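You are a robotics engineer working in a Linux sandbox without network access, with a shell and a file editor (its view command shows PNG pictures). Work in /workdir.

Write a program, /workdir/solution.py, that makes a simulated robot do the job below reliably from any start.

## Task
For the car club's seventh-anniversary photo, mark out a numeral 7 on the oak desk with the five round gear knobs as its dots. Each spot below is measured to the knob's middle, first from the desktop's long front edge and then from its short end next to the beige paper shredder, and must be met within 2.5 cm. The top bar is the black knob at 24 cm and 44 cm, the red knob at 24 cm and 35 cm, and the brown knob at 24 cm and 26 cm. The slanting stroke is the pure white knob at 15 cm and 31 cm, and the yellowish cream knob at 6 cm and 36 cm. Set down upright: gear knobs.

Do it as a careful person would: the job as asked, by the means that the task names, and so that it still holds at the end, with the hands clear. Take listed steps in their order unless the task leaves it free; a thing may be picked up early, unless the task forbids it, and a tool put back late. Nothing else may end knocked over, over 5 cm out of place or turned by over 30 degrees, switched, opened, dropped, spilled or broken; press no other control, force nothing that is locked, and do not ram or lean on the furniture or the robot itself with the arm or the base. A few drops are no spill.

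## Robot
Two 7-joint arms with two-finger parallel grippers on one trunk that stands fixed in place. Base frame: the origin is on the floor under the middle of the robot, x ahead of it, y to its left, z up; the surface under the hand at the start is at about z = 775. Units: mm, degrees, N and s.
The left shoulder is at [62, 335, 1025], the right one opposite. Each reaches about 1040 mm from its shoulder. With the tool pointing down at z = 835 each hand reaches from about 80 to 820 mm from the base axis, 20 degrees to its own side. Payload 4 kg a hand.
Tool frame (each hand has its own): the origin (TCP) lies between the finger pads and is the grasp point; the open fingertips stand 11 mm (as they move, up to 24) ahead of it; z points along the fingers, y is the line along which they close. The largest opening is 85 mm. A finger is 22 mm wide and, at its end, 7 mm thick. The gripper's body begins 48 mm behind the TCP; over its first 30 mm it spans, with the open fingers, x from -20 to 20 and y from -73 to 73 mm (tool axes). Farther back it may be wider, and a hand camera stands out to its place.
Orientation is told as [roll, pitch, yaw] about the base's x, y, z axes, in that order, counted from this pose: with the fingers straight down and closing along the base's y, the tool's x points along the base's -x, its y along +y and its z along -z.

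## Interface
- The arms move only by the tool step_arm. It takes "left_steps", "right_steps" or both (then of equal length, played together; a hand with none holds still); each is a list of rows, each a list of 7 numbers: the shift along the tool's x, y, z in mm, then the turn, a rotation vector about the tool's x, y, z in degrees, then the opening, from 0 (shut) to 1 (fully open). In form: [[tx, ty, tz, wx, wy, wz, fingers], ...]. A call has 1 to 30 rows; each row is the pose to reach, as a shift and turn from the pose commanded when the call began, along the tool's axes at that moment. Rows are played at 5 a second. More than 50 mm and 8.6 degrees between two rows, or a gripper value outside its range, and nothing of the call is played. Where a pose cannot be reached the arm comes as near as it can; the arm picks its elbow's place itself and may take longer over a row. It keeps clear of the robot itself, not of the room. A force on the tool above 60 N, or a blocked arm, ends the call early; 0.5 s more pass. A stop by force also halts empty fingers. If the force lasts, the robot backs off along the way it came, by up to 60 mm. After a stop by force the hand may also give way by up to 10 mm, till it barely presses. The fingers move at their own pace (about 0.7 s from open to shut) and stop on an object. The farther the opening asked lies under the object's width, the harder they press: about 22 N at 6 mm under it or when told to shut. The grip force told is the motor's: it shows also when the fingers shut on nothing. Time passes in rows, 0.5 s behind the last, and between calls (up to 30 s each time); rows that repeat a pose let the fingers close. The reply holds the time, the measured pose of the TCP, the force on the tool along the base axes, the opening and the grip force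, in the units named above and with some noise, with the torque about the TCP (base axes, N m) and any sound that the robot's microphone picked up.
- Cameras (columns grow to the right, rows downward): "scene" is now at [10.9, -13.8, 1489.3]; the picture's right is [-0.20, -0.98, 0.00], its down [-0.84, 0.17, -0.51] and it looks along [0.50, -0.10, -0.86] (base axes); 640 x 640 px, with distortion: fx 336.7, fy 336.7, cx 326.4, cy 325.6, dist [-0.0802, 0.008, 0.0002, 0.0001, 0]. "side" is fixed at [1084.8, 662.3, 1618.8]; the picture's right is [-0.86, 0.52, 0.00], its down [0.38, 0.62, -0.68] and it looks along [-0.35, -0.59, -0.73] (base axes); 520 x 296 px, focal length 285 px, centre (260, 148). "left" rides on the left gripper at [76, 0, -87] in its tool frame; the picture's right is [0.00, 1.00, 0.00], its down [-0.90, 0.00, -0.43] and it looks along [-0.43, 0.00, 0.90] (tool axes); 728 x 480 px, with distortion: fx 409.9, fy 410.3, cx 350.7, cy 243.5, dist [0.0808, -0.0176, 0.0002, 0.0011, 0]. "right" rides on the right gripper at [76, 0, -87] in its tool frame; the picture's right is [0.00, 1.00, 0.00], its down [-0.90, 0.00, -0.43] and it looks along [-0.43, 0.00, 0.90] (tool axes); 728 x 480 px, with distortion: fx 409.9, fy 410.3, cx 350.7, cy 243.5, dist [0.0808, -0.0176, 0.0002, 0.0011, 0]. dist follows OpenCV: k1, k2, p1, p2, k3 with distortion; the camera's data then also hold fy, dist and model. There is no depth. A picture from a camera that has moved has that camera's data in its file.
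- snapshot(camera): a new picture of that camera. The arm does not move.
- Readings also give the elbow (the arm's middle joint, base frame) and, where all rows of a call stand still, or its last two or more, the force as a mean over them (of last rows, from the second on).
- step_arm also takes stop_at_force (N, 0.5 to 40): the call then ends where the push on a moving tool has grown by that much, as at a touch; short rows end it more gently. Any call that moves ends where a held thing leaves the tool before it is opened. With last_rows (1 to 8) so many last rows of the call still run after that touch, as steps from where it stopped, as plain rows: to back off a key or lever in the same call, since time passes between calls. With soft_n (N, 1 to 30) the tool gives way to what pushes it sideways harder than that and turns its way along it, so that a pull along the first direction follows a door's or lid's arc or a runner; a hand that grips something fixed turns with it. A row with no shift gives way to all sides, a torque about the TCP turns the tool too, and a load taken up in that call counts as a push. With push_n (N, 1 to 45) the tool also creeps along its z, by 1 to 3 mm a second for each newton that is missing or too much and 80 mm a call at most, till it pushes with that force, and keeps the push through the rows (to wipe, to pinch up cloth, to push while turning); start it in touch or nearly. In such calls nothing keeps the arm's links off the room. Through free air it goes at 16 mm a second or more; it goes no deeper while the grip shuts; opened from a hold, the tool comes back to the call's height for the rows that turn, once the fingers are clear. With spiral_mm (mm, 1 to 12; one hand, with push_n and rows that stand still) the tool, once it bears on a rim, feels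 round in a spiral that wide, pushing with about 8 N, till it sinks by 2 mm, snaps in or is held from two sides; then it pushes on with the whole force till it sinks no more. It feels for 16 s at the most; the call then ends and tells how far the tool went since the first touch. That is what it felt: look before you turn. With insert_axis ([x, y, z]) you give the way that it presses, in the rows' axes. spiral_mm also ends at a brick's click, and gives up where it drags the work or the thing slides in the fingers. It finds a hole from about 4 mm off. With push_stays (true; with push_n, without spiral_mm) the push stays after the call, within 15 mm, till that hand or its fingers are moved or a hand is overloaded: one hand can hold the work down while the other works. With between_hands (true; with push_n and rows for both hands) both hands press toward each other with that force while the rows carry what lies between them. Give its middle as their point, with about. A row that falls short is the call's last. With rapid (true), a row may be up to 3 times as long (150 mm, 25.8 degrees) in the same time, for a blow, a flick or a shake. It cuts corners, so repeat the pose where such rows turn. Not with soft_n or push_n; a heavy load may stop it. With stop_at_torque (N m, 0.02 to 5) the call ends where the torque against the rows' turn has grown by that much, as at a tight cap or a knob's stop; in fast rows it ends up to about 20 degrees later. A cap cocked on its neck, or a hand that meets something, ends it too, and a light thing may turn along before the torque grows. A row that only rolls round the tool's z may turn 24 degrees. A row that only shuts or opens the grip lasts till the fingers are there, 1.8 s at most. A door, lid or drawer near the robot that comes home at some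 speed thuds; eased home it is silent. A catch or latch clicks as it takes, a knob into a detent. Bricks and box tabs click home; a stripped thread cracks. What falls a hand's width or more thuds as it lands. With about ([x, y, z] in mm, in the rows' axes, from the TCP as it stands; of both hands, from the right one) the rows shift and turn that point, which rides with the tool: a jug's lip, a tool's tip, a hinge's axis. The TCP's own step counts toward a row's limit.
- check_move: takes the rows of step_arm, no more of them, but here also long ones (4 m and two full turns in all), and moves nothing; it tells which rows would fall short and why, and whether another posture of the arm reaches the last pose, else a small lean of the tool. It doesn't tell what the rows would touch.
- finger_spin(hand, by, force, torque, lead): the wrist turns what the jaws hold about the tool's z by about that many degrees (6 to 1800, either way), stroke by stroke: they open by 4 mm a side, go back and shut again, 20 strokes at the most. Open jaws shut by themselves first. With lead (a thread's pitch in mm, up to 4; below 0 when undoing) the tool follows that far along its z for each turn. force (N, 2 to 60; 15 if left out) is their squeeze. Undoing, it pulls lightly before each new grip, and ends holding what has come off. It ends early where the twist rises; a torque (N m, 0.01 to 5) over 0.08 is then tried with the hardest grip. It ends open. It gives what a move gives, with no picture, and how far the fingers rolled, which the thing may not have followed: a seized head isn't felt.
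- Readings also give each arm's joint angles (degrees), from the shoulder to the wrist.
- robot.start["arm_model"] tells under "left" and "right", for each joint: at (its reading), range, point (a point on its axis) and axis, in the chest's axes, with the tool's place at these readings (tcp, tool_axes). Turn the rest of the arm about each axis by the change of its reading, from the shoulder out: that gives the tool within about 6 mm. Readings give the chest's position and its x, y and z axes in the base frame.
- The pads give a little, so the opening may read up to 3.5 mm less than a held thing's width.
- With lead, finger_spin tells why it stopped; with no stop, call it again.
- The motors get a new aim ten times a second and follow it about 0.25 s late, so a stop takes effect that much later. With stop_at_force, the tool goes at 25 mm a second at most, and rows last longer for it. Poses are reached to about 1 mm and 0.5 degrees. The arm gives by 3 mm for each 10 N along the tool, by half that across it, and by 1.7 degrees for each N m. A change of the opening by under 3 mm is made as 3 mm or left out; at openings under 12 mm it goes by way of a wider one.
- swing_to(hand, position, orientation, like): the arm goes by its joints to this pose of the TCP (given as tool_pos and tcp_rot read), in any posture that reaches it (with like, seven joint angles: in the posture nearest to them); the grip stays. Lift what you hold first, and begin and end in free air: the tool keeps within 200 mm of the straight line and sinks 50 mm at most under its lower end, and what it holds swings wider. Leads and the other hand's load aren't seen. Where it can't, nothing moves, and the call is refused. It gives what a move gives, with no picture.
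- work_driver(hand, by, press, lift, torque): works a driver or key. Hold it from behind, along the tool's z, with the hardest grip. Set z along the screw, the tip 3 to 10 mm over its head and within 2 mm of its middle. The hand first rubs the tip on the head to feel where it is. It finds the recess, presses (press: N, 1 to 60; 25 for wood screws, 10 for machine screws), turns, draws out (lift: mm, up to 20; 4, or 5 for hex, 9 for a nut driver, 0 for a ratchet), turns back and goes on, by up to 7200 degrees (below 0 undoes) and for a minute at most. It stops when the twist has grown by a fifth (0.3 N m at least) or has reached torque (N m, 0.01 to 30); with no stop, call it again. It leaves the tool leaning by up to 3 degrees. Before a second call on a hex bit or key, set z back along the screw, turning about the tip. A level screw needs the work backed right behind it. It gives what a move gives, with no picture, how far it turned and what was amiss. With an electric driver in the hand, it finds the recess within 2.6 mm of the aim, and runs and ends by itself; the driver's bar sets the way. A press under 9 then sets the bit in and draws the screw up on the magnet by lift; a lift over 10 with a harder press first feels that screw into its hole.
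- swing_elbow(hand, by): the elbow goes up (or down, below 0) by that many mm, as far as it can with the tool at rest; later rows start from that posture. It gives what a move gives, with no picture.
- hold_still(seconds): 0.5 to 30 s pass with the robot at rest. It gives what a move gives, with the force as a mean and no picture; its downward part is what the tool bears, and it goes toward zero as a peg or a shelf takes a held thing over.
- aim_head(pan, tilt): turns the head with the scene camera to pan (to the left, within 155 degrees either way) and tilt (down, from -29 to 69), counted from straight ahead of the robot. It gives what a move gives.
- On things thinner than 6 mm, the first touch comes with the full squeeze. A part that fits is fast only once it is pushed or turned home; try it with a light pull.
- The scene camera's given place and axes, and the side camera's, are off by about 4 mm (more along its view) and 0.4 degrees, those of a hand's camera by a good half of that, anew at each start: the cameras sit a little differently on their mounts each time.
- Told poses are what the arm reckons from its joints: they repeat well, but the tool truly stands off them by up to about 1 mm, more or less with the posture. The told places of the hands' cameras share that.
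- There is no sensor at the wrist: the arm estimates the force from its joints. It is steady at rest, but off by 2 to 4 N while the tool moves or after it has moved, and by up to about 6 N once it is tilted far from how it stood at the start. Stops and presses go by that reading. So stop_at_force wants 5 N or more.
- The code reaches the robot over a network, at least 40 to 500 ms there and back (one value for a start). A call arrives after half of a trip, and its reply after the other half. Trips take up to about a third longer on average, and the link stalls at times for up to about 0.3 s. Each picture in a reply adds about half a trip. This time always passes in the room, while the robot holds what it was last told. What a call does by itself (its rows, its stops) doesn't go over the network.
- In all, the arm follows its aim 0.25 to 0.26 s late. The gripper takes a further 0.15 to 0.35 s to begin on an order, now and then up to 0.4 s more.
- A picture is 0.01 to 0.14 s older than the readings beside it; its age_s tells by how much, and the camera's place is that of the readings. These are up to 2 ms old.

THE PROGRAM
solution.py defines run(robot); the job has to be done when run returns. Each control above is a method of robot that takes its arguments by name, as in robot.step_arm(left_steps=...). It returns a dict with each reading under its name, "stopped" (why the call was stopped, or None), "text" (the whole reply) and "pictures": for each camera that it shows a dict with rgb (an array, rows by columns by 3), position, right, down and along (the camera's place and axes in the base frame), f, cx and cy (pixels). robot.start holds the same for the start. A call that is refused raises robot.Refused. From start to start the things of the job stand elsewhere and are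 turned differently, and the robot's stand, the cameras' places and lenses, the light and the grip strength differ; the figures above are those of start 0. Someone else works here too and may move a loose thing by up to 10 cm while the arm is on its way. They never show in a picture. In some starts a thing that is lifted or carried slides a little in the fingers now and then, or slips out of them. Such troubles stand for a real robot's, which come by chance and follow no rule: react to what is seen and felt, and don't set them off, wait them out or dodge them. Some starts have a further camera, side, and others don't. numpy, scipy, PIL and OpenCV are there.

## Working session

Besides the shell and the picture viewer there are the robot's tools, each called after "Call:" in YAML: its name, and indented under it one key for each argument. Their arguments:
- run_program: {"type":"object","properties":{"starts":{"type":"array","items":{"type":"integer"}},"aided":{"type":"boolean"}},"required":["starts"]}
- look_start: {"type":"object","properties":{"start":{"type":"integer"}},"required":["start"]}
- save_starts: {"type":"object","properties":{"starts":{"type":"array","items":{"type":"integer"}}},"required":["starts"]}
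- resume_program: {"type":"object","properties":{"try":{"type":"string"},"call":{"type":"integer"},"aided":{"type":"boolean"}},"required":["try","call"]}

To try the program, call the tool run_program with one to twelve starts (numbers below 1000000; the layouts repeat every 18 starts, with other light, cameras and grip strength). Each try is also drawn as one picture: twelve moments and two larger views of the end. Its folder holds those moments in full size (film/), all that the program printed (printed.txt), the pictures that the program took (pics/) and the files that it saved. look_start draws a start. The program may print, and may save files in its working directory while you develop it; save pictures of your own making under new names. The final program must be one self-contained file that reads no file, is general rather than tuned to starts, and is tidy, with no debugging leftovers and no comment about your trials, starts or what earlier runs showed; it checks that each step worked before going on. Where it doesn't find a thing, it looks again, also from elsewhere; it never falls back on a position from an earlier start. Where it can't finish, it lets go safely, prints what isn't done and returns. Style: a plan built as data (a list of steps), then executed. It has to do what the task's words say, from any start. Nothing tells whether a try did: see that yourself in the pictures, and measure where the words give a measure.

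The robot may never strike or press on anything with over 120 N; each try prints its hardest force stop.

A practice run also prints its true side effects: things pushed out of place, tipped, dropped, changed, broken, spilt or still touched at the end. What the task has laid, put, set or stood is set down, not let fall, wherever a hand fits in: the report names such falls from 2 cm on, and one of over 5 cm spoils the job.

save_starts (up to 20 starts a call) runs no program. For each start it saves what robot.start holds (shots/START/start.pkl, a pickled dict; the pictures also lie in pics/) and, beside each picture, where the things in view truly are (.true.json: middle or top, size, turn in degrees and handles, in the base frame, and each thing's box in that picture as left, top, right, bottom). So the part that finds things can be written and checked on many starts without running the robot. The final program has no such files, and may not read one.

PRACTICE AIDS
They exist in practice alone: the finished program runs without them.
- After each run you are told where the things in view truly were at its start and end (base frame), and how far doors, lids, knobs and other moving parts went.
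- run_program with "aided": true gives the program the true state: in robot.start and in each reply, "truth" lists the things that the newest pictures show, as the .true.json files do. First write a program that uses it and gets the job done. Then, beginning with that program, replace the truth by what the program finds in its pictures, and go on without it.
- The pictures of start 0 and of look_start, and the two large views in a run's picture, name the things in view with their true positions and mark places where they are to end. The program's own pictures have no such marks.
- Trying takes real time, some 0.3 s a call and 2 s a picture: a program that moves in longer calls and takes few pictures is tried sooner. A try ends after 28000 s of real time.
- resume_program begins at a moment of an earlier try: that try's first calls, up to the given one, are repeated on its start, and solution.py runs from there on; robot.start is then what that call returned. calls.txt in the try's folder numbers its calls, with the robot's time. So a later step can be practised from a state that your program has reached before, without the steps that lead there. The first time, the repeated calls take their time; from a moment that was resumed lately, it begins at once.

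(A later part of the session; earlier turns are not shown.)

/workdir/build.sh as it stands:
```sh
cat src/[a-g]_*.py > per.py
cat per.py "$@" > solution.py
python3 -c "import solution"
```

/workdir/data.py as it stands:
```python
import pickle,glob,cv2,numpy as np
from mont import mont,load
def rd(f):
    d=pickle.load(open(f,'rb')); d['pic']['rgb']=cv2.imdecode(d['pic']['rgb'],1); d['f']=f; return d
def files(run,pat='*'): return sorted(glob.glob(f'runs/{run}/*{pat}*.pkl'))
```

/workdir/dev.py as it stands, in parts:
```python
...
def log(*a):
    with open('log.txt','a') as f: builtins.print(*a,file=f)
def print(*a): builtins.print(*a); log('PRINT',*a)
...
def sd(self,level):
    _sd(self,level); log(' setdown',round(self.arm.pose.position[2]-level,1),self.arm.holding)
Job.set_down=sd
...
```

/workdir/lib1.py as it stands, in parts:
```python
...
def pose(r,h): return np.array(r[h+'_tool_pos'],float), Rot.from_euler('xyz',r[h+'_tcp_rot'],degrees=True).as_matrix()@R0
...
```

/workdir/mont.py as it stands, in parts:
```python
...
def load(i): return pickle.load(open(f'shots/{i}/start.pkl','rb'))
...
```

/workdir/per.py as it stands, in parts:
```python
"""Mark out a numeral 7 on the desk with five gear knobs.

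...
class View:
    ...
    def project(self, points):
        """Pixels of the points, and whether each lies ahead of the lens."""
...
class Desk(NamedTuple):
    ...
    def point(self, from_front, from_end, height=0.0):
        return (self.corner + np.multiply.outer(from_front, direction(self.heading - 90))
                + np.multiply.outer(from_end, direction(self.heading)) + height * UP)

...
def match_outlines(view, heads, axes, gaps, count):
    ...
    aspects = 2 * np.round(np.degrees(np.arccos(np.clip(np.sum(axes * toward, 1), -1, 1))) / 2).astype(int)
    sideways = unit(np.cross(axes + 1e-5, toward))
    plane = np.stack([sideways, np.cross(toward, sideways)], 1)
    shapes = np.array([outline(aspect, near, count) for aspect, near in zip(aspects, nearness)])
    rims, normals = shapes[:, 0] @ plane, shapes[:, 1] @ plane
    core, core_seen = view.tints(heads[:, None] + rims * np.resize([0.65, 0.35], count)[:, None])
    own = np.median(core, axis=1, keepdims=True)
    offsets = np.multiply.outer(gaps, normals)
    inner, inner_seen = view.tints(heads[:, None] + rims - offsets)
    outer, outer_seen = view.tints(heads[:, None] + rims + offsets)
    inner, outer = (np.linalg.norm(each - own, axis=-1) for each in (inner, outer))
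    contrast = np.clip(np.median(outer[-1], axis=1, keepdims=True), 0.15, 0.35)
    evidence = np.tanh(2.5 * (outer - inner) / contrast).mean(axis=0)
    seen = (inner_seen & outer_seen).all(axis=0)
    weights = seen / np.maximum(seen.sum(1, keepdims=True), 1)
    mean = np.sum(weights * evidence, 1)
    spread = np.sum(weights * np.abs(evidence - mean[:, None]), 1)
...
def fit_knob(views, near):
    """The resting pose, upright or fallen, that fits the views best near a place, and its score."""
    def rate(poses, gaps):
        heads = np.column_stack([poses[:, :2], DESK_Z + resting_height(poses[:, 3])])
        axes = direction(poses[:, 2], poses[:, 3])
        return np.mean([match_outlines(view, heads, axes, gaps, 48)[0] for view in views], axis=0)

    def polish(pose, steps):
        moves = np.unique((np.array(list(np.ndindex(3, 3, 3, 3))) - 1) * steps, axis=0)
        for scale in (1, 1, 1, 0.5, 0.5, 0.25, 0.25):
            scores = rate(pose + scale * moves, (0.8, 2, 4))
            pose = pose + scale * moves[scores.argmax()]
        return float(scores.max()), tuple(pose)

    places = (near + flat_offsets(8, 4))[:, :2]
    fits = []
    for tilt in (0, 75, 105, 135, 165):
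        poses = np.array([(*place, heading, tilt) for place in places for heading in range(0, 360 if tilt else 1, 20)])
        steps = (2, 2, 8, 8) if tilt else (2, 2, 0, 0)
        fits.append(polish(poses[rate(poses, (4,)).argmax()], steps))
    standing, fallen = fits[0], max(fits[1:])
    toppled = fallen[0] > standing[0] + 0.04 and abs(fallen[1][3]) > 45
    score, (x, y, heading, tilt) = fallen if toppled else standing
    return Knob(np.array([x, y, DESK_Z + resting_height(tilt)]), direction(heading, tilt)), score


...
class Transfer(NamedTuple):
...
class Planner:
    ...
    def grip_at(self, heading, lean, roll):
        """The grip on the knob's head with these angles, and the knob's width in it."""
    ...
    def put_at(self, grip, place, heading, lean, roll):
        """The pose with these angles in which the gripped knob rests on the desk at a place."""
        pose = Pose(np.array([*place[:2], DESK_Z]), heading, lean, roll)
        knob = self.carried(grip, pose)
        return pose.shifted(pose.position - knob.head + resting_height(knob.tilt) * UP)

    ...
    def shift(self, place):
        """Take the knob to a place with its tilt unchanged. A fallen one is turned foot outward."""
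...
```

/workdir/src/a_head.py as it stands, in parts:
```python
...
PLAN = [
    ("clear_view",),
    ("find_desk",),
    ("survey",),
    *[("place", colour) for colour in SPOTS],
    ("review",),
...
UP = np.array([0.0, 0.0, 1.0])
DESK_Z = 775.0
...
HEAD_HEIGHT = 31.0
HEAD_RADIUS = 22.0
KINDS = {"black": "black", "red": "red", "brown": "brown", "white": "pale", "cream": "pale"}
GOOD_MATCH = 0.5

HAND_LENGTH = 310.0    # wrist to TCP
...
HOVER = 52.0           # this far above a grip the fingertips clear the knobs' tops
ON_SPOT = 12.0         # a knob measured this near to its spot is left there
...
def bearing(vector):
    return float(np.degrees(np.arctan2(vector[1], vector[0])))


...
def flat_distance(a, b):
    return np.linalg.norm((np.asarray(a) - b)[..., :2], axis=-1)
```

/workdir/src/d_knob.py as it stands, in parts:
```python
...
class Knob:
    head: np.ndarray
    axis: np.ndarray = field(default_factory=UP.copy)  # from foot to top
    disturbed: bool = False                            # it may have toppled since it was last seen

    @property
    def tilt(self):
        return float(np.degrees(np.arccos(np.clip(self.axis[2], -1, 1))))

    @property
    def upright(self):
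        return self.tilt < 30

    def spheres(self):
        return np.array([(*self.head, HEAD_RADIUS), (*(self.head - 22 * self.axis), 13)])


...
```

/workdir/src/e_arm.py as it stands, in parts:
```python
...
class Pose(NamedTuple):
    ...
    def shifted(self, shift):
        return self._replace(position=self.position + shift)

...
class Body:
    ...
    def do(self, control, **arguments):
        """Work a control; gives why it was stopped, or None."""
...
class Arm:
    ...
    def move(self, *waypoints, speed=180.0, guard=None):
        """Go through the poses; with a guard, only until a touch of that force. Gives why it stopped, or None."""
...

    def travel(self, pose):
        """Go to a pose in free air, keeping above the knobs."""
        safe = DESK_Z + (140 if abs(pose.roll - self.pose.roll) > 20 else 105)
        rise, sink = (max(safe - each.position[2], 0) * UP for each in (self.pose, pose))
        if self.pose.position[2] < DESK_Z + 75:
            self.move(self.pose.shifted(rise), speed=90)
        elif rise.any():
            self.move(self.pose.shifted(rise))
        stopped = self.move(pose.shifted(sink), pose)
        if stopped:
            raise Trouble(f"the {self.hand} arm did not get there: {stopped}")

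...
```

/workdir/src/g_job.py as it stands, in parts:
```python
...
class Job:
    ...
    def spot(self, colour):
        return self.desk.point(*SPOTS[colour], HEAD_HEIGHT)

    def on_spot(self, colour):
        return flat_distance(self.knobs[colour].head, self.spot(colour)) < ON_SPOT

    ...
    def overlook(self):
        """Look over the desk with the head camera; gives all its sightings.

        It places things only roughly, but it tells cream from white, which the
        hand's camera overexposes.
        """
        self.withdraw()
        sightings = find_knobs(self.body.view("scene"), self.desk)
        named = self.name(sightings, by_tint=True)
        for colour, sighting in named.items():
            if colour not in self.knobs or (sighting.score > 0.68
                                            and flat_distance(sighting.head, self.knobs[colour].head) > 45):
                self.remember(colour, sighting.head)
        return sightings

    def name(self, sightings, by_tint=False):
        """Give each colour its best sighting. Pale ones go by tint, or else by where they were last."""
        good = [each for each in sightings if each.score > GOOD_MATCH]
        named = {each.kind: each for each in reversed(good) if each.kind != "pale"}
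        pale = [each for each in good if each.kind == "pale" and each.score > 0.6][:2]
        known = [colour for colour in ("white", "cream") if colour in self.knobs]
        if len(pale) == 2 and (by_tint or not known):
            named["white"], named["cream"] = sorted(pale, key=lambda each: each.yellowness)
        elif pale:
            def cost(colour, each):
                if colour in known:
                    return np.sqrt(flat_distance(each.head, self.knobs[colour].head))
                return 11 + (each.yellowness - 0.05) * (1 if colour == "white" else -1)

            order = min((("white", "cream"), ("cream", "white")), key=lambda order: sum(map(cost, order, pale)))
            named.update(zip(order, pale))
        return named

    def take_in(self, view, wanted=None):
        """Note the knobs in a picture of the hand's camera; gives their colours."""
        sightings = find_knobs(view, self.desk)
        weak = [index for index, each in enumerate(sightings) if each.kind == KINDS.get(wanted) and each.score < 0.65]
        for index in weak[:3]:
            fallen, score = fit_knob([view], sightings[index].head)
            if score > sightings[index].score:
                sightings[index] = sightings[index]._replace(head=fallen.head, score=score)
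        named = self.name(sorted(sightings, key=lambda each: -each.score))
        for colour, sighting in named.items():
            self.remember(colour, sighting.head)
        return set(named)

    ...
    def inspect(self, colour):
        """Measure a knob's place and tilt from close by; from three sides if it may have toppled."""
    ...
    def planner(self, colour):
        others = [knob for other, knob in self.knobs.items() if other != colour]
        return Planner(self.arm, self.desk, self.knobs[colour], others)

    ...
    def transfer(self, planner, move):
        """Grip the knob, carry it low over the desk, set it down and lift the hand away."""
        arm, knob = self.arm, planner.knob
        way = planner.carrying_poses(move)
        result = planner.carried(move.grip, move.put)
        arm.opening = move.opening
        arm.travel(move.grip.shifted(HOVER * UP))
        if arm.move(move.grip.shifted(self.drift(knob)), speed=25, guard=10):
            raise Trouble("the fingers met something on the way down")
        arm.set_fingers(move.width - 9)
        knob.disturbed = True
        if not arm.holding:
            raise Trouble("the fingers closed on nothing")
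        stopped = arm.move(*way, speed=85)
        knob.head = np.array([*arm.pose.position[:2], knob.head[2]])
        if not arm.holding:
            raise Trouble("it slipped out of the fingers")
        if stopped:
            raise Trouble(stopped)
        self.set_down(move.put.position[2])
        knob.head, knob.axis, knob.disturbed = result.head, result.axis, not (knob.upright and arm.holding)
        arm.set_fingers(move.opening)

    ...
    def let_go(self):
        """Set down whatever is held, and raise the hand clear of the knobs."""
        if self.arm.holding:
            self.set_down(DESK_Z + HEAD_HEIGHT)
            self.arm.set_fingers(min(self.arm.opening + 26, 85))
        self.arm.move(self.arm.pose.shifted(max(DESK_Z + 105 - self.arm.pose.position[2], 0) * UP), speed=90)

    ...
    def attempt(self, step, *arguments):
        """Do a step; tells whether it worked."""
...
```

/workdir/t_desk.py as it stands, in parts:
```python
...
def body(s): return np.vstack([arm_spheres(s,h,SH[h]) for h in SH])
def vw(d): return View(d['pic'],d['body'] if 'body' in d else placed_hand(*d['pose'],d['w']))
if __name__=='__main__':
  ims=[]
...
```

View /workdir/v/h.png

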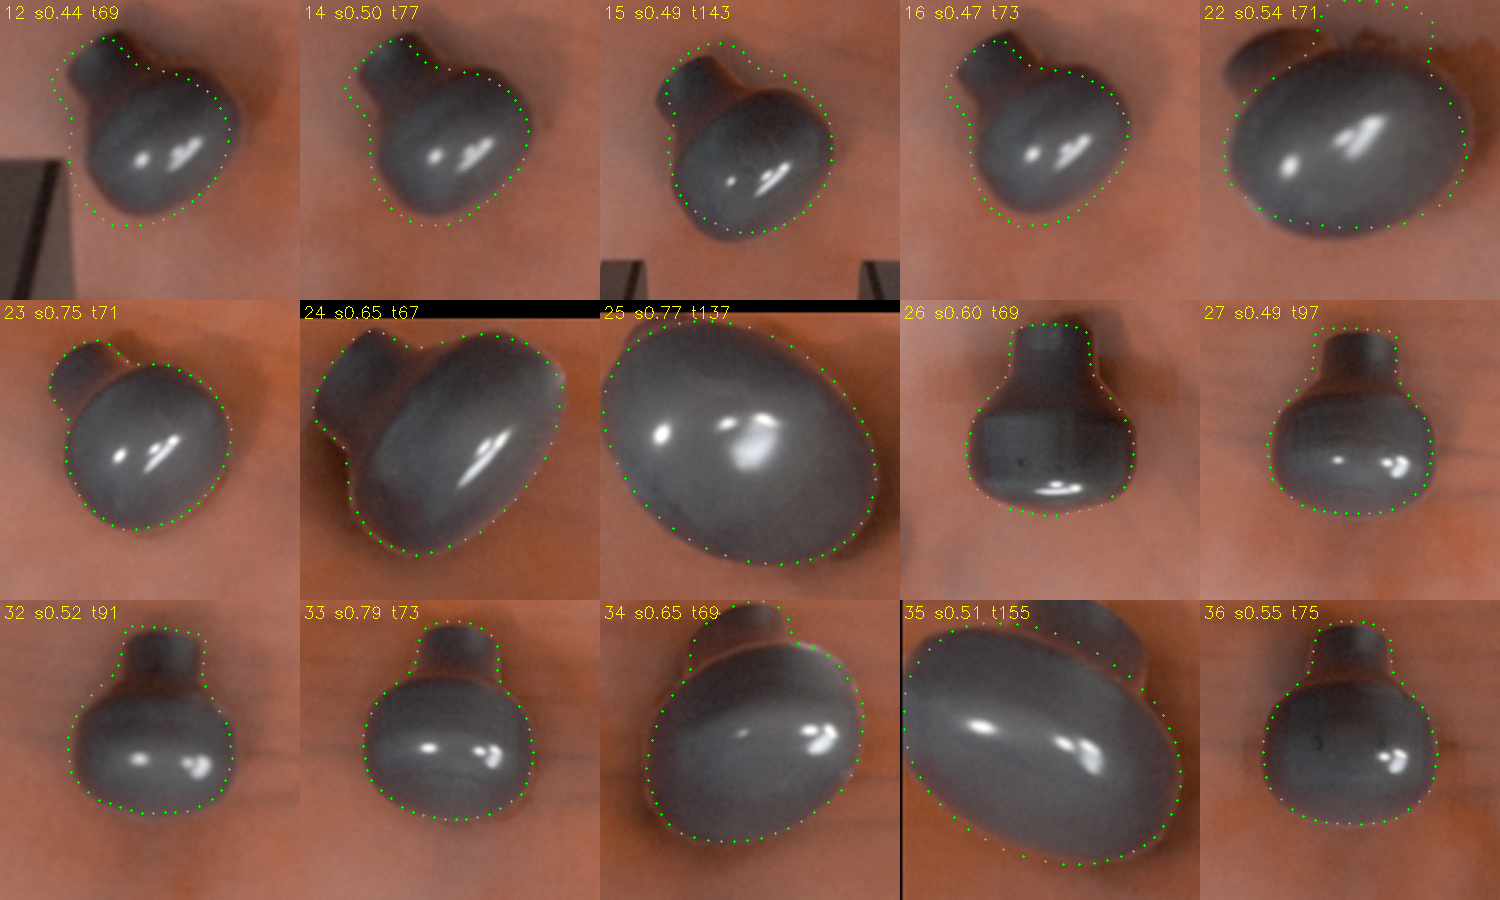

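```bash
cd /workdir && nproc && ls runs/004_start5 | head -70 | tr '\n' ' '; cat > t7.py <<'E'
import sys,types
from t_desk import *
from multiprocessing import Pool
src=open('per.py').read()
def variant(shrink,gaps):
    s=src.replace("heads[:, None] + rims - offsets)",f"heads[:, None] + rims - offsets - {shrink}*normals)").replace("(0.8, 2, 4)",gaps)
    s=s.replace("    standing, fallen = fits[0], max(fits[1:])\n","    standing, fallen = fits[0], max(fits[1:])\n    return standing, fallen\n")
    m=types.ModuleType('m'); sys.modules['m']=m; exec(s,m.__dict__); return m
V=[(0,'(0.8,2,4)'),(1,'(0.8,2,4)'),(2,'(0.8,2,4)'),(1.5,'(0.5,1.5,3)')]
M=[variant(*v) for v in V]
def one(f):
    cv2.setNumThreads(0)
    d=rd(f)
    if d['pic']['rgb'].shape[0]!=480: return []
    v=vw(d); out=[]
    for t in d['truth'] or []:
        if t['name']!='gear knob': continue
        c=np.array(t['centre'],float); p=v.project(c[None])[0][0]; dist=np.linalg.norm(c-v.position)
        if c[2]>801 or dist<170 or abs(p[0]-350)>130 or not 100<p[1]<280 or (t['tilt']<20 and dist>260): continue
        out.append((f,t['tilt'],round(dist),[m.fit_knob([v],c) for m in M]))
    return out
if __name__=='__main__':
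    R=sum(Pool().map(one,sorted(glob.glob('runs/00[46]_*/*.pkl'))),[])
    pickle.dump(R,open('R7.pkl','wb'))
    for f,t,dist,r in R:
        if t>20: print(f[5:-4],t,dist,' | '.join(f'{a[0]:.2f} {b[0]:.2f} {b[1][3]:3.0f}' for a,b in r))
    U=np.array([[(a[0],b[0]-a[0] if abs(b[1][3])>45 else -1) for a,b in r] for f,t,dist,r in R if t<20])
    print(len(U),'min',U[...,0].min(0).round(2),'med',np.median(U[...,0],0).round(2),'maxgain',U[...,1].max(0).round(2),(U[...,1]>.04).sum(0))
E
time OMP_NUM_THREADS=1 OPENBLAS_NUM_THREADS=1 python3 t7.py
```

```text
2
00_scene_survey.pkl 01_left_desk.pkl 02_left_desk.pkl 03_left_hover_black.pkl 04_left_grip_black.pkl 05_left_held_black.pkl 06_left_after_black.pkl 07_scene_mid.pkl 08_left_hover_red.pkl 09_left_grip_red.pkl 10_left_held_red.pkl 11_left_after_red.pkl 12_scene_mid.pkl 13_left_hover_brown.pkl 14_left_grip_brown.pkl 15_left_held_brown.pkl 16_left_after_brown.pkl 17_scene_mid.pkl 18_left_hover_white.pkl 19_left_grip_white.pkl 20_left_held_white.pkl 21_left_after_white.pkl 22_scene_mid.pkl 23_left_hover_cream.pkl 24_left_grip_cream.pkl 25_left_held_cream.pkl 26_left_after_cream.pkl 27_scene_mid.pkl 28_scene_end.pkl calls.txt film film.png log.txt pics printed.txt solution.py 004_start5/26_left_after_cream 103 241 0.42 0.80 105 | 0.56 0.83 113 | 0.67 0.84 113 | 0.57 0.79 115
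006_start5/012_left 68 342 0.27 0.44  69 | 0.28 0.56  69 | 0.37 0.67  69 | 0.28 0.56  71
006_start5/014_left 68 340 0.37 0.50  77 | 0.27 0.62  75 | 0.40 0.71  67 | 0.27 0.63  73
006_start5/015_left 68 207 0.40 0.49 143 | 0.43 0.58  73 | 0.45 0.67  69 | 0.39 0.59  73
006_start5/016_left 68 341 0.35 0.47  73 | 0.33 0.59  67 | 0.45 0.69  63 | 0.32 0.60  67
006_start5/018_left 68 340 0.37 0.47  69 | 0.40 0.60  75 | 0.39 0.70  71 | 0.25 0.61  69
006_start5/023_left 68 213 0.46 0.75  71 | 0.54 0.82  65 | 0.66 0.86  83 | 0.51 0.80  71
006_start5/026_left 68 173 0.25 0.60  69 | 0.29 0.73  69 | 0.33 0.76  53 | 0.27 0.74  67
006_start5/027_left 68 207 0.37 0.49  97 | 0.41 0.57  85 | 0.41 0.61  97 | 0.38 0.55  85
006_start5/028_left 68 341 0.36 0.51 137 | 0.38 0.60  99 | 0.38 0.66  99 | 0.28 0.59  99
006_start5/029_left 68 207 0.37 0.48  95 | 0.40 0.55 105 | 0.37 0.60 107 | 0.36 0.54  83
006_start5/030_left 68 340 0.37 0.49 135 | 0.40 0.57 131 | 0.38 0.64 117 | 0.28 0.56  75
006_start5/032_left 68 340 0.34 0.52  91 | 0.35 0.59 125 | 0.37 0.66 119 | 0.27 0.58  85
006_start5/033_left 68 213 0.31 0.79  73 | 0.37 0.86  77 | 0.51 0.89 137 | 0.37 0.84 145
47 min [0.45 0.59 0.65 0.55] med [0.89 0.88 0.88 0.83] maxgain [0.23 0.1  0.08 0.09] [7 5 2 2]
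real	0m22.079s
user	0m34.686s
sys	0m0.934s
```

```bash
cd /workdir && cat > t8.py <<'E'
from t7 import *
T=[('006_start5',n) for n in (7,23,33,37,41,46)]+[('006_start12',n) for n in (7,11,16,21,25,29,36)]
for r,n in T:
    ds=[rd(files(r,f'{i:03d}_')[0]) for i in (n,n+1,n+2)]; vs=[vw(d) for d in ds]
    K=min([t for t in ds[0]['truth'] if t['name']=='gear knob'],key=lambda t:np.linalg.norm(vs[0].project(np.array([t['centre']]))[0][0]-(350,240)))
    print(r,n,K['tilt'],' | '.join(f'{a[0]:.2f} {b[0]:.2f} {b[1][3]:3.0f}' for a,b in [m.fit_knob(vs,np.array(K['centre'],float)) for m in M]))
R=pickle.load(open('R7.pkl','rb'))
for f,t,dist,r in R:
    if t<20 and (r[1][1][0]-r[1][0][0]>0.03 or r[1][0][0]<.65): print(f[5:-4],t,dist,' | '.join(f'{a[0]:.2f} {b[0]:.2f} {b[1][3]:3.0f}' for a,b in r))
E
python3 t8.py
```

```text
006_start5 7 0 0.50 0.32 151 | 0.63 0.40 149 | 0.71 0.51 125 | 0.63 0.37 149
006_start5 23 68 0.27 0.70  71 | 0.39 0.78  71 | 0.46 0.82  71 | 0.42 0.77  65
006_start5 33 68 0.23 0.65  69 | 0.33 0.71  71 | 0.45 0.73  71 | 0.33 0.72  69
006_start5 37 0 0.53 0.33 145 | 0.65 0.39 129 | 0.72 0.49 129 | 0.66 0.36 137
006_start5 41 0 0.58 0.39  49 | 0.69 0.47  49 | 0.73 0.52 123 | 0.69 0.43  51
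006_start5 46 0 0.85 0.57  39 | 0.83 0.51 135 | 0.79 0.59 129 | 0.76 0.46 135
006_start12 7 0 0.54 0.37 129 | 0.65 0.49 129 | 0.73 0.59 123 | 0.65 0.45 123
006_start12 11 0 0.59 0.31 119 | 0.65 0.42 129 | 0.71 0.52 127 | 0.64 0.39 127
006_start12 16 0 0.83 0.71  39 | 0.83 0.52 123 | 0.84 0.77  39 | 0.76 0.47 123
006_start12 21 0 0.53 0.30 149 | 0.63 0.44 121 | 0.68 0.57 119 | 0.59 0.54  39
006_start12 25 0 0.60 0.35 123 | 0.68 0.45 121 | 0.73 0.68  39 | 0.65 0.63  39
006_start12 29 0 0.60 0.40  39 | 0.66 0.65  39 | 0.72 0.53 123 | 0.64 0.42  47
006_start12 36 0 0.90 0.42 155 | 0.91 0.54 121 | 0.92 0.60 123 | 0.86 0.82  39
006_start12/007_left 0 212 0.45 0.68 155 | 0.63 0.70 157 | 0.72 0.72  67 | 0.64 0.68 155
006_start12/011_left 0 212 0.49 0.65 157 | 0.63 0.73 151 | 0.67 0.75 149 | 0.60 0.69 151
006_start12/021_left 0 211 0.47 0.54 153 | 0.59 0.64 147 | 0.65 0.70 145 | 0.55 0.62 149
006_start12/026_left 0 214 0.70 0.79  41 | 0.68 0.82  43 | 0.70 0.83  45 | 0.70 0.79  43
006_start12/030_left 0 213 0.81 0.85  39 | 0.83 0.91  43 | 0.84 0.82 145 | 0.80 0.86  43
006_start5/007_left 0 211 0.54 0.72 159 | 0.71 0.78 155 | 0.81 0.78 153 | 0.73 0.74 157
006_start5/037_left 0 212 0.58 0.74 159 | 0.76 0.80 157 | 0.84 0.83 151 | 0.76 0.79 157
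```

```bash
cd /workdir && python3 - <<'E'
import re
def sub(f,a,b,n=1):
    s=open(f).read(); assert s.count(a)>=1,(f,a); open(f,'w').write(s.replace(a,b) if n==0 else s.replace(a,b,n))
sub('src/d_knob.py',"heads[:, None] + rims - offsets)","heads[:, None] + rims - offsets - MIRROR_RIM * normals)")
sub('src/a_head.py',"HEAD_RADIUS = 22.0\n","HEAD_RADIUS = 22.0\nMIRROR_RIM = 1.5       # this much of a glossy knob's rim mirrors the desk\n")
sub('src/e_arm.py','''    @property
    def holding(self):
        return self.body.reading[f"{self.hand}_gripper_width"] > self.opening + 3
''','''    def holds(self):
        """Whether the fingers press on something. If they have closed in further, they get time to settle."""
        def pressing():
            return self.body.reading[f"{self.hand}_grasp_force"] > 5

        if pressing() and self.body.reading[f"{self.hand}_gripper_width"] < self.opening + 6:
            self.body.do("hold_still", seconds=0.5)
        return pressing()
''')
sub('src/e_arm.py','''    def travel(self, pose):
        """Go to a pose in free air, keeping above the knobs."""''','''    def travel(self, pose, opening=85.0):
        """Take the empty hand to a pose in free air, keeping above the knobs."""''')
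sub('src/e_arm.py','''        if self.pose.position[2] < DESK_Z + 75:
            self.move(self.pose.shifted(rise), speed=90)
        elif rise.any():
            self.move(self.pose.shifted(rise))
''','''        if rise[2] > 5:
            self.move(self.pose.shifted(rise), speed=90)
        self.opening = opening
''')
sub('src/g_job.py','''        arm.opening = move.opening
        arm.travel(move.grip.shifted(HOVER * UP))''','''        arm.travel(move.grip.shifted(HOVER * UP), move.opening)''')
sub('src/g_job.py','arm.holding','arm.holds()',0)
sub('dev.py','self.arm.holding','self.body.reading["left_grasp_force"]')
sub('src/g_job.py',"        return flat_distance(self.knobs[colour].head, self.spot(colour)) < ON_SPOT","        return colour in self.knobs and flat_distance(self.knobs[colour].head, self.spot(colour)) < ON_SPOT")
E
sh build.sh dev.py; cat t_knob.py; cat t4.py
```

```text
from t_desk import *
import collections
NAMES='black red brown white cream'.split(); KIND='black red brown pale pale'.split()
ST=collections.defaultdict(list)
def test(v,T,tag,cam,occl=False):
    D=tdesk(T); K=[t for t in T if t['name']=='gear knob']
    if len(K)<5: return
    t0=time.time(); S=find_knobs(v,D); used=set(); ST['time',cam].append([time.time()-t0]); Y={}
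    for n,kd,t in zip(NAMES,KIND,K):
        h=np.array(t['centre'])+[0,0,7]; vis=v.tints(h+24*direction(np.arange(0,360,20)))[1].mean()
        m=[i for i,s in enumerate(S) if flat_distance(s.head,h)<25]
        if m:
            s=S[m[0]]; used|=set(m); ST[cam,n].append([s.score,flat_distance(s.head,h)]); Y[n]=s.yellowness
            if s.kind!=kd: print(tag,'WRONG',n,s.kind,round(s.score,2),np.round(v.tints(h[None])[0],2))
        elif vis>.9 and not occl: print(tag,'MISS',n,t['tilt'],np.round(v.tints(h[None])[0],2))
    if 'white' in Y and 'cream' in Y: ST['dy',cam].append([Y['cream']-Y['white']])
    for i,s in enumerate(S):
        if i not in used and not occl: print(tag,'FALSE',s.kind,round(s.score,2),np.round(D.measure(s.head)))
def rep():
    for k in sorted(ST): a=np.array(ST[k]); print(k,len(a),'min',a.min(0).round(2),'med',np.median(a,0).round(2),'max',a.max(0).round(2))
if __name__=='__main__':
  for i in range(18):
    s=load(i)
    for c in ('scene','left'): test(View(s['pictures'][c],body(s)),truth(i),f'{i}{c}',c+'0')
  for f in files('004*'):
    if 'held' in f or 'grip' in f: continue
    d=rd(f); test(vw(d),d['truth'],f[14:-4],'scene' if 'scene' in f else 'left','mid' in f)
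  rep()
from t_desk import *
import collections
ST=collections.defaultdict(list)
def test(v,T,cam):
    D=tdesk(T); K=[t for t in T if t['name']=='gear knob']
    if len(K)<5: return
    t,seen=v.tints(D.grid(np.arange(0,440,4),np.arange(0,1250,4),31)); w=np.median(t[seen&(woodiness(t)>.5)],0); ST[cam,'wood'].append([*w,w[0]/w[1]])
    for n,t in zip(SPOTS,K):
        H=np.array(t['centre'])+[0,0,7]+(flat_offsets(30,2) if cam=='scene' else flat_offsets(8,1))
        sc,own=match_outlines(v,H,UP,(5,),24); b=sc.argmax()
        if sc[b]>.55: o=own[b]; ST[cam,n].append([o[0],o[1],o[2]-w[2],o[0]/max(o[1],.01)])
for i in [*range(18),*range(100,120)]:
    s=load(i)
    for c in ('scene','left','right'): test(View(s['pictures'][c],body(s)),truth(i),c if c=='scene' else 'hand')
for f in files('004*'):
    if 'held' in f or 'grip' in f or 'mid' in f: continue
    d=rd(f); test(vw(d),d['truth'],'scene' if 'scene' in f else 'hand')
np.set_printoptions(suppress=True)
for k in sorted(ST): a=np.array(ST[k]); print(k,len(a),'min',a.min(0).round(2),'med',np.median(a,0).round(2),'max',a.max(0).round(2))
```

```bash
cd /workdir && sed -i "s/if i not in used and not occl:/if i not in used and not occl and s.score>.45:/; s/for i in range(18):/for i in [*range(18),*range(100,120)]:/; s/for f in files('004\*'):/for f in files('00[46]*'):/" t_knob.py && time python3 t_knob.py 2>&1 | tail -90
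```

```text
102scene FALSE brown 0.66 [414.  61.]
102scene FALSE black 0.51 [368. 922.]
102scene FALSE black 0.45 [ 367. 1080.]
103scene FALSE black 0.49 [355. 917.]
103scene FALSE pale 0.47 [440. 173.]
104scene FALSE brown 0.57 [423.  59.]
104scene FALSE black 0.52 [ 362. 1070.]
107scene FALSE brown 0.58 [421.  54.]
107scene FALSE black 0.46 [329. 744.]
108scene FALSE brown 0.54 [439.  54.]
108scene FALSE pale 0.5 [439. 162.]
108scene FALSE brown 0.47 [406.  53.]
109scene FALSE black 0.54 [364. 925.]
109scene FALSE brown 0.48 [436.  60.]
111scene FALSE black 0.55 [364. 915.]
111scene FALSE pale 0.49 [439. 162.]
112scene FALSE brown 0.54 [435.  64.]
113scene FALSE brown 0.45 [420.  56.]
114scene FALSE black 0.53 [380. 908.]
116scene FALSE pale 0.55 [439. 180.]
116scene FALSE brown 0.49 [428.  65.]
116scene FALSE pale 0.46 [400. 170.]
117scene FALSE brown 0.57 [424.  55.]
118scene FALSE brown 0.46 [418.  55.]
1/00_scene_survey MISS white 0 [[0.01 0.01 1.66]]
1/00_scene_survey FALSE pale 0.98 [ 53. 682.]
1/00_scene_survey FALSE black 0.61 [ 177. 1252.]
1/00_scene_survey FALSE black 0.52 [ 248. 1253.]
1/00_scene_survey FALSE brown 0.51 [440.  52.]
1/28_scene_end FALSE black 0.64 [ 175. 1252.]
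1/28_scene_end FALSE brown 0.53 [439.  52.]
1/28_scene_end FALSE brown 0.47 [398.  47.]
12/00_scene_survey FALSE black 0.63 [359. 920.]
12/00_scene_survey FALSE brown 0.49 [422.  61.]
12/28_scene_end FALSE black 0.63 [359. 921.]
12/28_scene_end FALSE brown 0.53 [421.  61.]
3/28_scene_end FALSE pale 0.45 [443. 164.]
4/00_scene_survey MISS brown 0 [[0.17 0.14 1.25]]
4/00_scene_survey FALSE brown 0.83 [176. 699.]
4/00_scene_survey FALSE black 0.57 [337. 778.]
4/00_scene_survey FALSE black 0.54 [364. 934.]
4/00_scene_survey FALSE brown 0.48 [412.  69.]
4/28_scene_end FALSE brown 0.53 [412.  70.]
4/28_scene_end FALSE black 0.52 [ 390. 1095.]
4/28_scene_end FALSE pale 0.46 [441. 180.]
4/28_scene_end FALSE black 0.45 [391. 901.]
5/01_left_desk FALSE pale 0.47 [41. 72.]
12/000_scene FALSE black 0.55 [360. 923.]
12/000_scene FALSE brown 0.52 [422.  61.]
12/000_scene FALSE pale 0.45 [441. 174.]
12/003_scene FALSE brown 0.51 [422.  61.]
12/003_scene FALSE black 0.5 [360. 923.]
12/042_left FALSE pale 0.46 [115. 148.]
12/045_scene FALSE brown 0.54 [422.  61.]
12/045_scene FALSE black 0.54 [360. 923.]
5/000_scene FALSE pale 0.48 [439. 168.]
5/003_scene FALSE pale 0.49 [439. 168.]
5/013_scene FALSE pale 0.49 [439. 168.]
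5/017_scene FALSE pale 0.49 [438. 168.]
5/026_left FALSE pale 0.69 [112. 597.]
5/031_scene FALSE pale 0.49 [439. 168.]
5/053_left FALSE pale 0.68 [ 66. 733.]
5/056_left FALSE pale 0.51 [117. 167.]
5/059_scene FALSE pale 0.47 [438. 168.]
('dy', 'left') 10 min [0.] med [0.06] max [0.08]
('dy', 'scene') 46 min [0.05] med [0.09] max [0.1]
('dy', 'scene0') 27 min [0.] med [0.09] max [0.15]
('left', 'black') 82 min [0.24 0.82] med [0.71 3.83] max [ 0.92 14.82]
('left', 'brown') 68 min [0.21 0.38] med [0.8  3.32] max [ 0.93 13.24]
('left', 'cream') 45 min [0.33 0.52] med [0.96 1.61] max [0.98 6.83]
('left', 'red') 56 min [0.25 0.7 ] med [0.87 2.29] max [0.98 9.05]
('left', 'white') 57 min [0.44 0.34] med [0.96 1.53] max [0.99 5.84]
('left0', 'black') 31 min [0.23 0.32] med [0.75 3.61] max [ 0.83 16.91]
('left0', 'brown') 33 min [0.25 1.24] med [0.7  5.94] max [ 0.81 21.58]
('left0', 'red') 37 min [0.72 0.88] med [0.97 3.12] max [0.98 9.16]
('left0', 'white') 38 min [0.6  0.91] med [0.95 3.47] max [ 0.97 15.7 ]
('scene', 'black') 44 min [0.48 2.89] med [0.9  9.65] max [ 0.94 22.06]
('scene', 'brown') 46 min [0.77 5.11] med [ 0.91 14.28] max [ 0.96 20.97]
('scene', 'cream') 51 min [0.78 3.01] med [0.98 8.17] max [ 0.99 17.75]
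('scene', 'red') 45 min [0.93 4.55] med [0.97 9.77] max [ 0.98 21.96]
('scene', 'white') 46 min [0.96 3.42] med [0.97 7.86] max [ 0.99 18.81]
('scene0', 'black') 37 min [0.83 2.74] med [0.9  9.46] max [ 0.94 22.06]
('scene0', 'brown') 27 min [0.32 3.05] med [ 0.88 10.55] max [ 0.94 24.83]
('scene0', 'cream') 38 min [0.95 1.31] med [0.98 4.89] max [ 0.99 14.94]
('scene0', 'red') 37 min [0.82 0.85] med [0.97 6.52] max [ 0.98 23.5 ]
('scene0', 'white') 27 min [0.4 1.2] med [0.95 6.99] max [ 0.98 21.93]
('time', 'left') 170 min [0.04] med [0.13] max [0.31]
('time', 'left0') 38 min [0.07] med [0.18] max [0.25]
('time', 'scene') 51 min [0.42] med [0.69] max [1.11]
('time', 'scene0') 38 min [0.51] med [0.72] max [1.02]
real	1m40.903s
user	1m38.178s
sys	0m1.652s
```

```bash
cd /workdir && cat > sub.py <<'E'
def sub(f,a,b,n=1):
    s=open(f).read(); assert s.count(a)>=1,(f,a); open(f,'w').write(s.replace(a,b) if n==0 else s.replace(a,b,n))
E
python3 - <<'E'
from sub import sub
sub('src/a_head.py',"GOOD_MATCH = 0.5\n","FAIR_MATCH = 0.5       # enough for a dark or coloured knob seen from near by\nGOOD_MATCH = 0.72      # needed from afar, and to tell a pale knob from a lamp's glare\n")
sub('src/a_head.py',"1250.0","1200.0")
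sub('src/g_job.py','''        named = self.name(sightings, by_tint=True)
        for colour, sighting in named.items():
            if colour not in self.knobs or (sighting.score > 0.68
                                            and flat_distance(sighting.head, self.knobs[colour].head) > 45):
''','''        named = self.name([each for each in sightings if each.score > GOOD_MATCH], by_tint=True)
        for colour, sighting in named.items():
            if colour not in self.knobs or flat_distance(sighting.head, self.knobs[colour].head) > 45:
''')
sub('src/g_job.py','''        good = [each for each in sightings if each.score > GOOD_MATCH]
        named = {each.kind: each for each in reversed(good) if each.kind != "pale"}
        pale = [each for each in good if each.kind == "pale" and each.score > 0.6][:2]
''','''        named = {each.kind: each for each in reversed(sightings) if each.kind != "pale" and each.score > FAIR_MATCH}
        pale = [each for each in sightings if each.kind == "pale" and each.score > GOOD_MATCH][:2]
''')
sub('src/g_job.py',"each.score < 0.65]","each.score < 0.8]")
E
cat > mess.py <<'E'


def mess(self, colour, tilt, askew, where):
    stage=self.desk.point(150,300,HEAD_HEIGHT); final=self.desk.point(*where,HEAD_HEIGHT); out=self.arm.outward
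    def go(first,place,second):
        for _ in range(3):
            k=self.inspect(colour); pl=self.planner(colour); g,w=pl.grip_at(*first(k))
            try: return self.transfer(pl,Transfer(g,pl.put_at(g,place,*second),w))
            except Trouble as e: print('mess',e); self.let_go()
    log('MESS',colour,tilt,askew,where)
    if tilt==0:
        self.inspect(colour); pl=self.planner(colour); return self.transfer(pl,pl.shift(final))
    self.inspect(colour); pl=self.planner(colour); self.transfer(pl,pl.shift(stage))
    last=askew==0 and tilt<150; p=final if last else stage
    go(lambda k:(out(k.head),min(tilt,100)*.4,180),p,(out(p),min(tilt,100)*.6,0))
    if tilt>150: go(lambda k:(bearing(-k.axis),33,180),final,(out(final),46,0))
    elif askew: go(lambda k:(bearing(-k.axis),0,0),final,(out(final),0,-askew))
Job.mess=mess
def forget(self): log('=========== REAL'); self.knobs.clear()
Job.forget=forget
_run=run
def run(robot):
    PLAN[3:3]=[('messes',),('forget',),('survey',)]
    def messes(self):
        for m in SCEN: self.attempt('mess1',m)
    Job.messes=messes; Job.mess1=lambda self,m: self.mess(m,*SCEN[m])
    _run(robot)
E
cat > scenA.py <<'E'
SCEN={'cream':(180,0,(130,120)),'black':(68,175,(120,520)),'red':(100,-85,(40,420)),'white':(0,0,(235,455)),'brown':(68,0,(230,760))}
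E
sh build.sh dev.py mess.py scenA.py
cat > lg.sh <<'E'
grep -v "   mv" runs/$1/log.txt | cut -c1-150 | tr '\n' '|' | sed 's/|  pic/ p/g; s/ left//g; s/| drift/ drift/g; s/| setdown/ setdown/g' | tr '|' '\n'
E
```

```text
(no output)
```

Call:
run_program:
  starts: [0,4]
  aided: true

```text
start 0: the program ran to its end; ended at 1016 s after 470 calls; force stops 0; side effects: none; picture: runs/007_start0/film.png
truly, at the start (base frame, mm): gear knob middle [764.0, -14.0, 799.0], turned -45.0 degrees; oak desk top [700.0, 7.0, 775.0], turned -135.0 degrees; gear knob middle [696.0, 89.0, 799.0], turned -166.0 degrees; gear knob middle [845.0, 101.0, 799.0], turned -39.0 degrees; gear knob middle [771.0, 130.0, 799.0], turned 11.0 degrees; gear knob middle [341.0, -298.0, 799.0], turned 59.0 degrees; label printer print key middle [625.0, -440.0, 877.0], slid to -0.0 (shut 0.0, open 3.0); CD case middle [669.0, -510.0, 1207.0], turned -135.0 degrees; CD case middle [661.0, -518.0, 1207.0], turned -135.0 degrees; CD case middle [654.0, -526.0, 1207.0], turned -135.0 degrees; CD case middle [677.0, -503.0, 1207.0], turned -135.0 degrees; CD case middle [638.0, -541.0, 1207.0], turned -135.0 degrees; CD case middle [632.0, -550.0, 1207.0], turned -135.0 degrees; CD case middle [649.0, -537.0, 1207.0], turned -135.0 degrees; CD case middle [701.0, -480.0, 1207.0], turned -135.0 degrees; CD case middle [614.0, -564.0, 1207.0], turned -135.0 degrees
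truly, at the end (base frame, mm): gear knob middle [695.0, -141.0, 799.0], turned -90.0 degrees; oak desk top [700.0, 7.0, 775.0], turned -135.0 degrees; gear knob middle [630.0, -204.0, 799.0], turned 163.0 degrees; gear knob middle [569.0, -270.0, 799.0], turned -83.0 degrees; gear knob middle [538.0, -169.0, 799.0], turned -20.0 degrees; gear knob middle [510.0, -70.0, 799.0], turned 75.0 degrees; CD case middle [614.0, -564.0, 1207.0], turned -135.0 degrees; CD case middle [625.0, -559.0, 1207.0], turned -135.0 degrees; CD case middle [632.0, -550.0, 1207.0], turned -135.0 degrees; CD case middle [638.0, -541.0, 1207.0], turned -135.0 degrees; CD case middle [649.0, -537.0, 1207.0], turned -135.0 degrees; CD case middle [654.0, -526.0, 1207.0], turned -135.0 degrees; CD case middle [661.0, -518.0, 1207.0], turned -135.0 degrees; CD case middle [669.0, -510.0, 1207.0], turned -135.0 degrees; CD case middle [677.0, -503.0, 1207.0], turned -135.0 degrees; label printer print key middle [625.0, -440.0, 877.0], slid to -0.0 (shut 0.0, open 3.0)
truly, parts that move: label printer print key slides from 0 (shut) to 3 (open) mm: -0 at the start, -0 to -0 on the way, -0 at the end; laptop lid turns from 0 (shut) to 100 (open) degrees: -0 at the start, -0 to -0 on the way, -0 at the end; computer power key slides from 0 (shut) to 3 (open) mm: -0 at the start, -0 to -0 on the way, -0 at the end; keyboard pad0 key slides from 0 (shut) to 3 (open) mm: -0 at the start, -0 to -0 on the way, -0 at the end; top desk drawer slides from 0 (shut) to 450 (open) mm: 0 at the start, 0 to 0 on the way, 0 at the end; label printer lid turns from 0 (shut) to 80 (open) degrees: -0 at the start, -0 to -0 on the way, -0 at the end; middle desk drawer slides from 0 (shut) to 450 (open) mm: 0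 at the start, 0 to 0 on the way, 0 at the end; keyboard tray slides from 0 (shut) to 200 (open) mm: 170 at the start, 170 to 170 on the way, 170 at the end
Done: all five knobs stand on their spots.

start 4: the program ran to its end; ended at 1001 s after 427 calls; force stops 0; side effects: none; picture: runs/007_start4/film.png
truly, at the start (base frame, mm): gear knob middle [795.0, 53.0, 799.0], turned 149.0 degrees; oak desk top [735.0, 43.0, 775.0], turned -135.0 degrees; gear knob middle [696.0, 113.0, 799.0], turned -99.0 degrees; gear knob middle [843.0, 108.0, 799.0], turned -74.0 degrees; gear knob middle [775.0, 205.0, 799.0], turned -154.0 degrees; gear knob middle [372.0, -237.0, 799.0], turned 75.0 degrees; label printer print key middle [660.0, -405.0, 877.0], slid to -0.0 (shut 0.0, open 3.0); label printer lid middle [768.0, -442.0, 893.0], turned to -0.0 degrees (shut 0.0, open 80.0); label printer middle [737.0, -412.0, 825.0], turned -135.0 degrees; CD case middle [751.0, -428.0, 1207.0], turned -135.0 degrees; CD case middle [759.0, -420.0, 1207.0], turned -135.0 degrees; CD case middle [736.0, -444.0, 1207.0], turned -135.0 degrees; CD case middle [774.0, -404.0, 1207.0], turned -135.0 degrees; CD case middle [767.0, -413.0, 1207.0], turned -135.0 degrees; CD case middle [746.0, -438.0, 1207.0], turned -135.0 degrees; CD case middle [713.0, -467.0, 1207.0], turned -135.0 degrees
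truly, at the end (base frame, mm): gear knob middle [733.0, -108.0, 799.0], turned 101.0 degrees; oak desk top [735.0, 43.0, 775.0], turned -135.0 degrees; gear knob middle [667.0, -171.0, 799.0], turned -118.0 degrees; gear knob middle [605.0, -234.0, 799.0], turned -99.0 degrees; gear knob middle [577.0, -135.0, 799.0], turned 173.0 degrees; gear knob middle [548.0, -36.0, 799.0], turned 120.0 degrees; CD case middle [650.0, -529.0, 1207.0], turned -135.0 degrees; CD case middle [660.0, -524.0, 1207.0], turned -135.0 degrees; CD case middle [667.0, -515.0, 1207.0], turned -135.0 degrees; CD case middle [674.0, -506.0, 1207.0], turned -135.0 degrees; CD case middle [684.0, -501.0, 1207.0], turned -135.0 degrees; CD case middle [689.0, -491.0, 1207.0], turned -135.0 degrees; CD case middle [697.0, -483.0, 1207.0], turned -135.0 degrees; CD case middle [704.0, -474.0, 1207.0], turned -135.0 degrees
truly, parts that move: label printer print key slides from 0 (shut) to 3 (open) mm: -0 at the start, -0 to -0 on the way, -0 at the end; label printer lid turns from 0 (shut) to 80 (open) degrees: -0 at the start, -0 to -0 on the way, -0 at the end; laptop lid turns from 0 (shut) to 100 (open) degrees: -0 at the start, -0 to -0 on the way, -0 at the end; keyboard pad6 key slides from 0 (shut) to 3 (open) mm: -0 at the start, -0 to -0 on the way, -0 at the end; keyboard pad3 key slides from 0 (shut) to 3 (open) mm: -0 at the start, -0 to -0 on the way, -0 at the end; keyboard pad5 key slides from 0 (shut) to 3 (open) mm: -0 at the start, -0 to -0 on the way, -0 at the end; keyboard pad2 key slides from 0 (shut) to 3 (open) mm: -0 at the start, -0 to -0 on the way, -0 at the end; keyboard pad4 key slides from 0 (shut) to 3 (open) mm: -0 at the start, -0 to -0 on the way, -0 at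 the end
Done: all five knobs stand on their spots.
```

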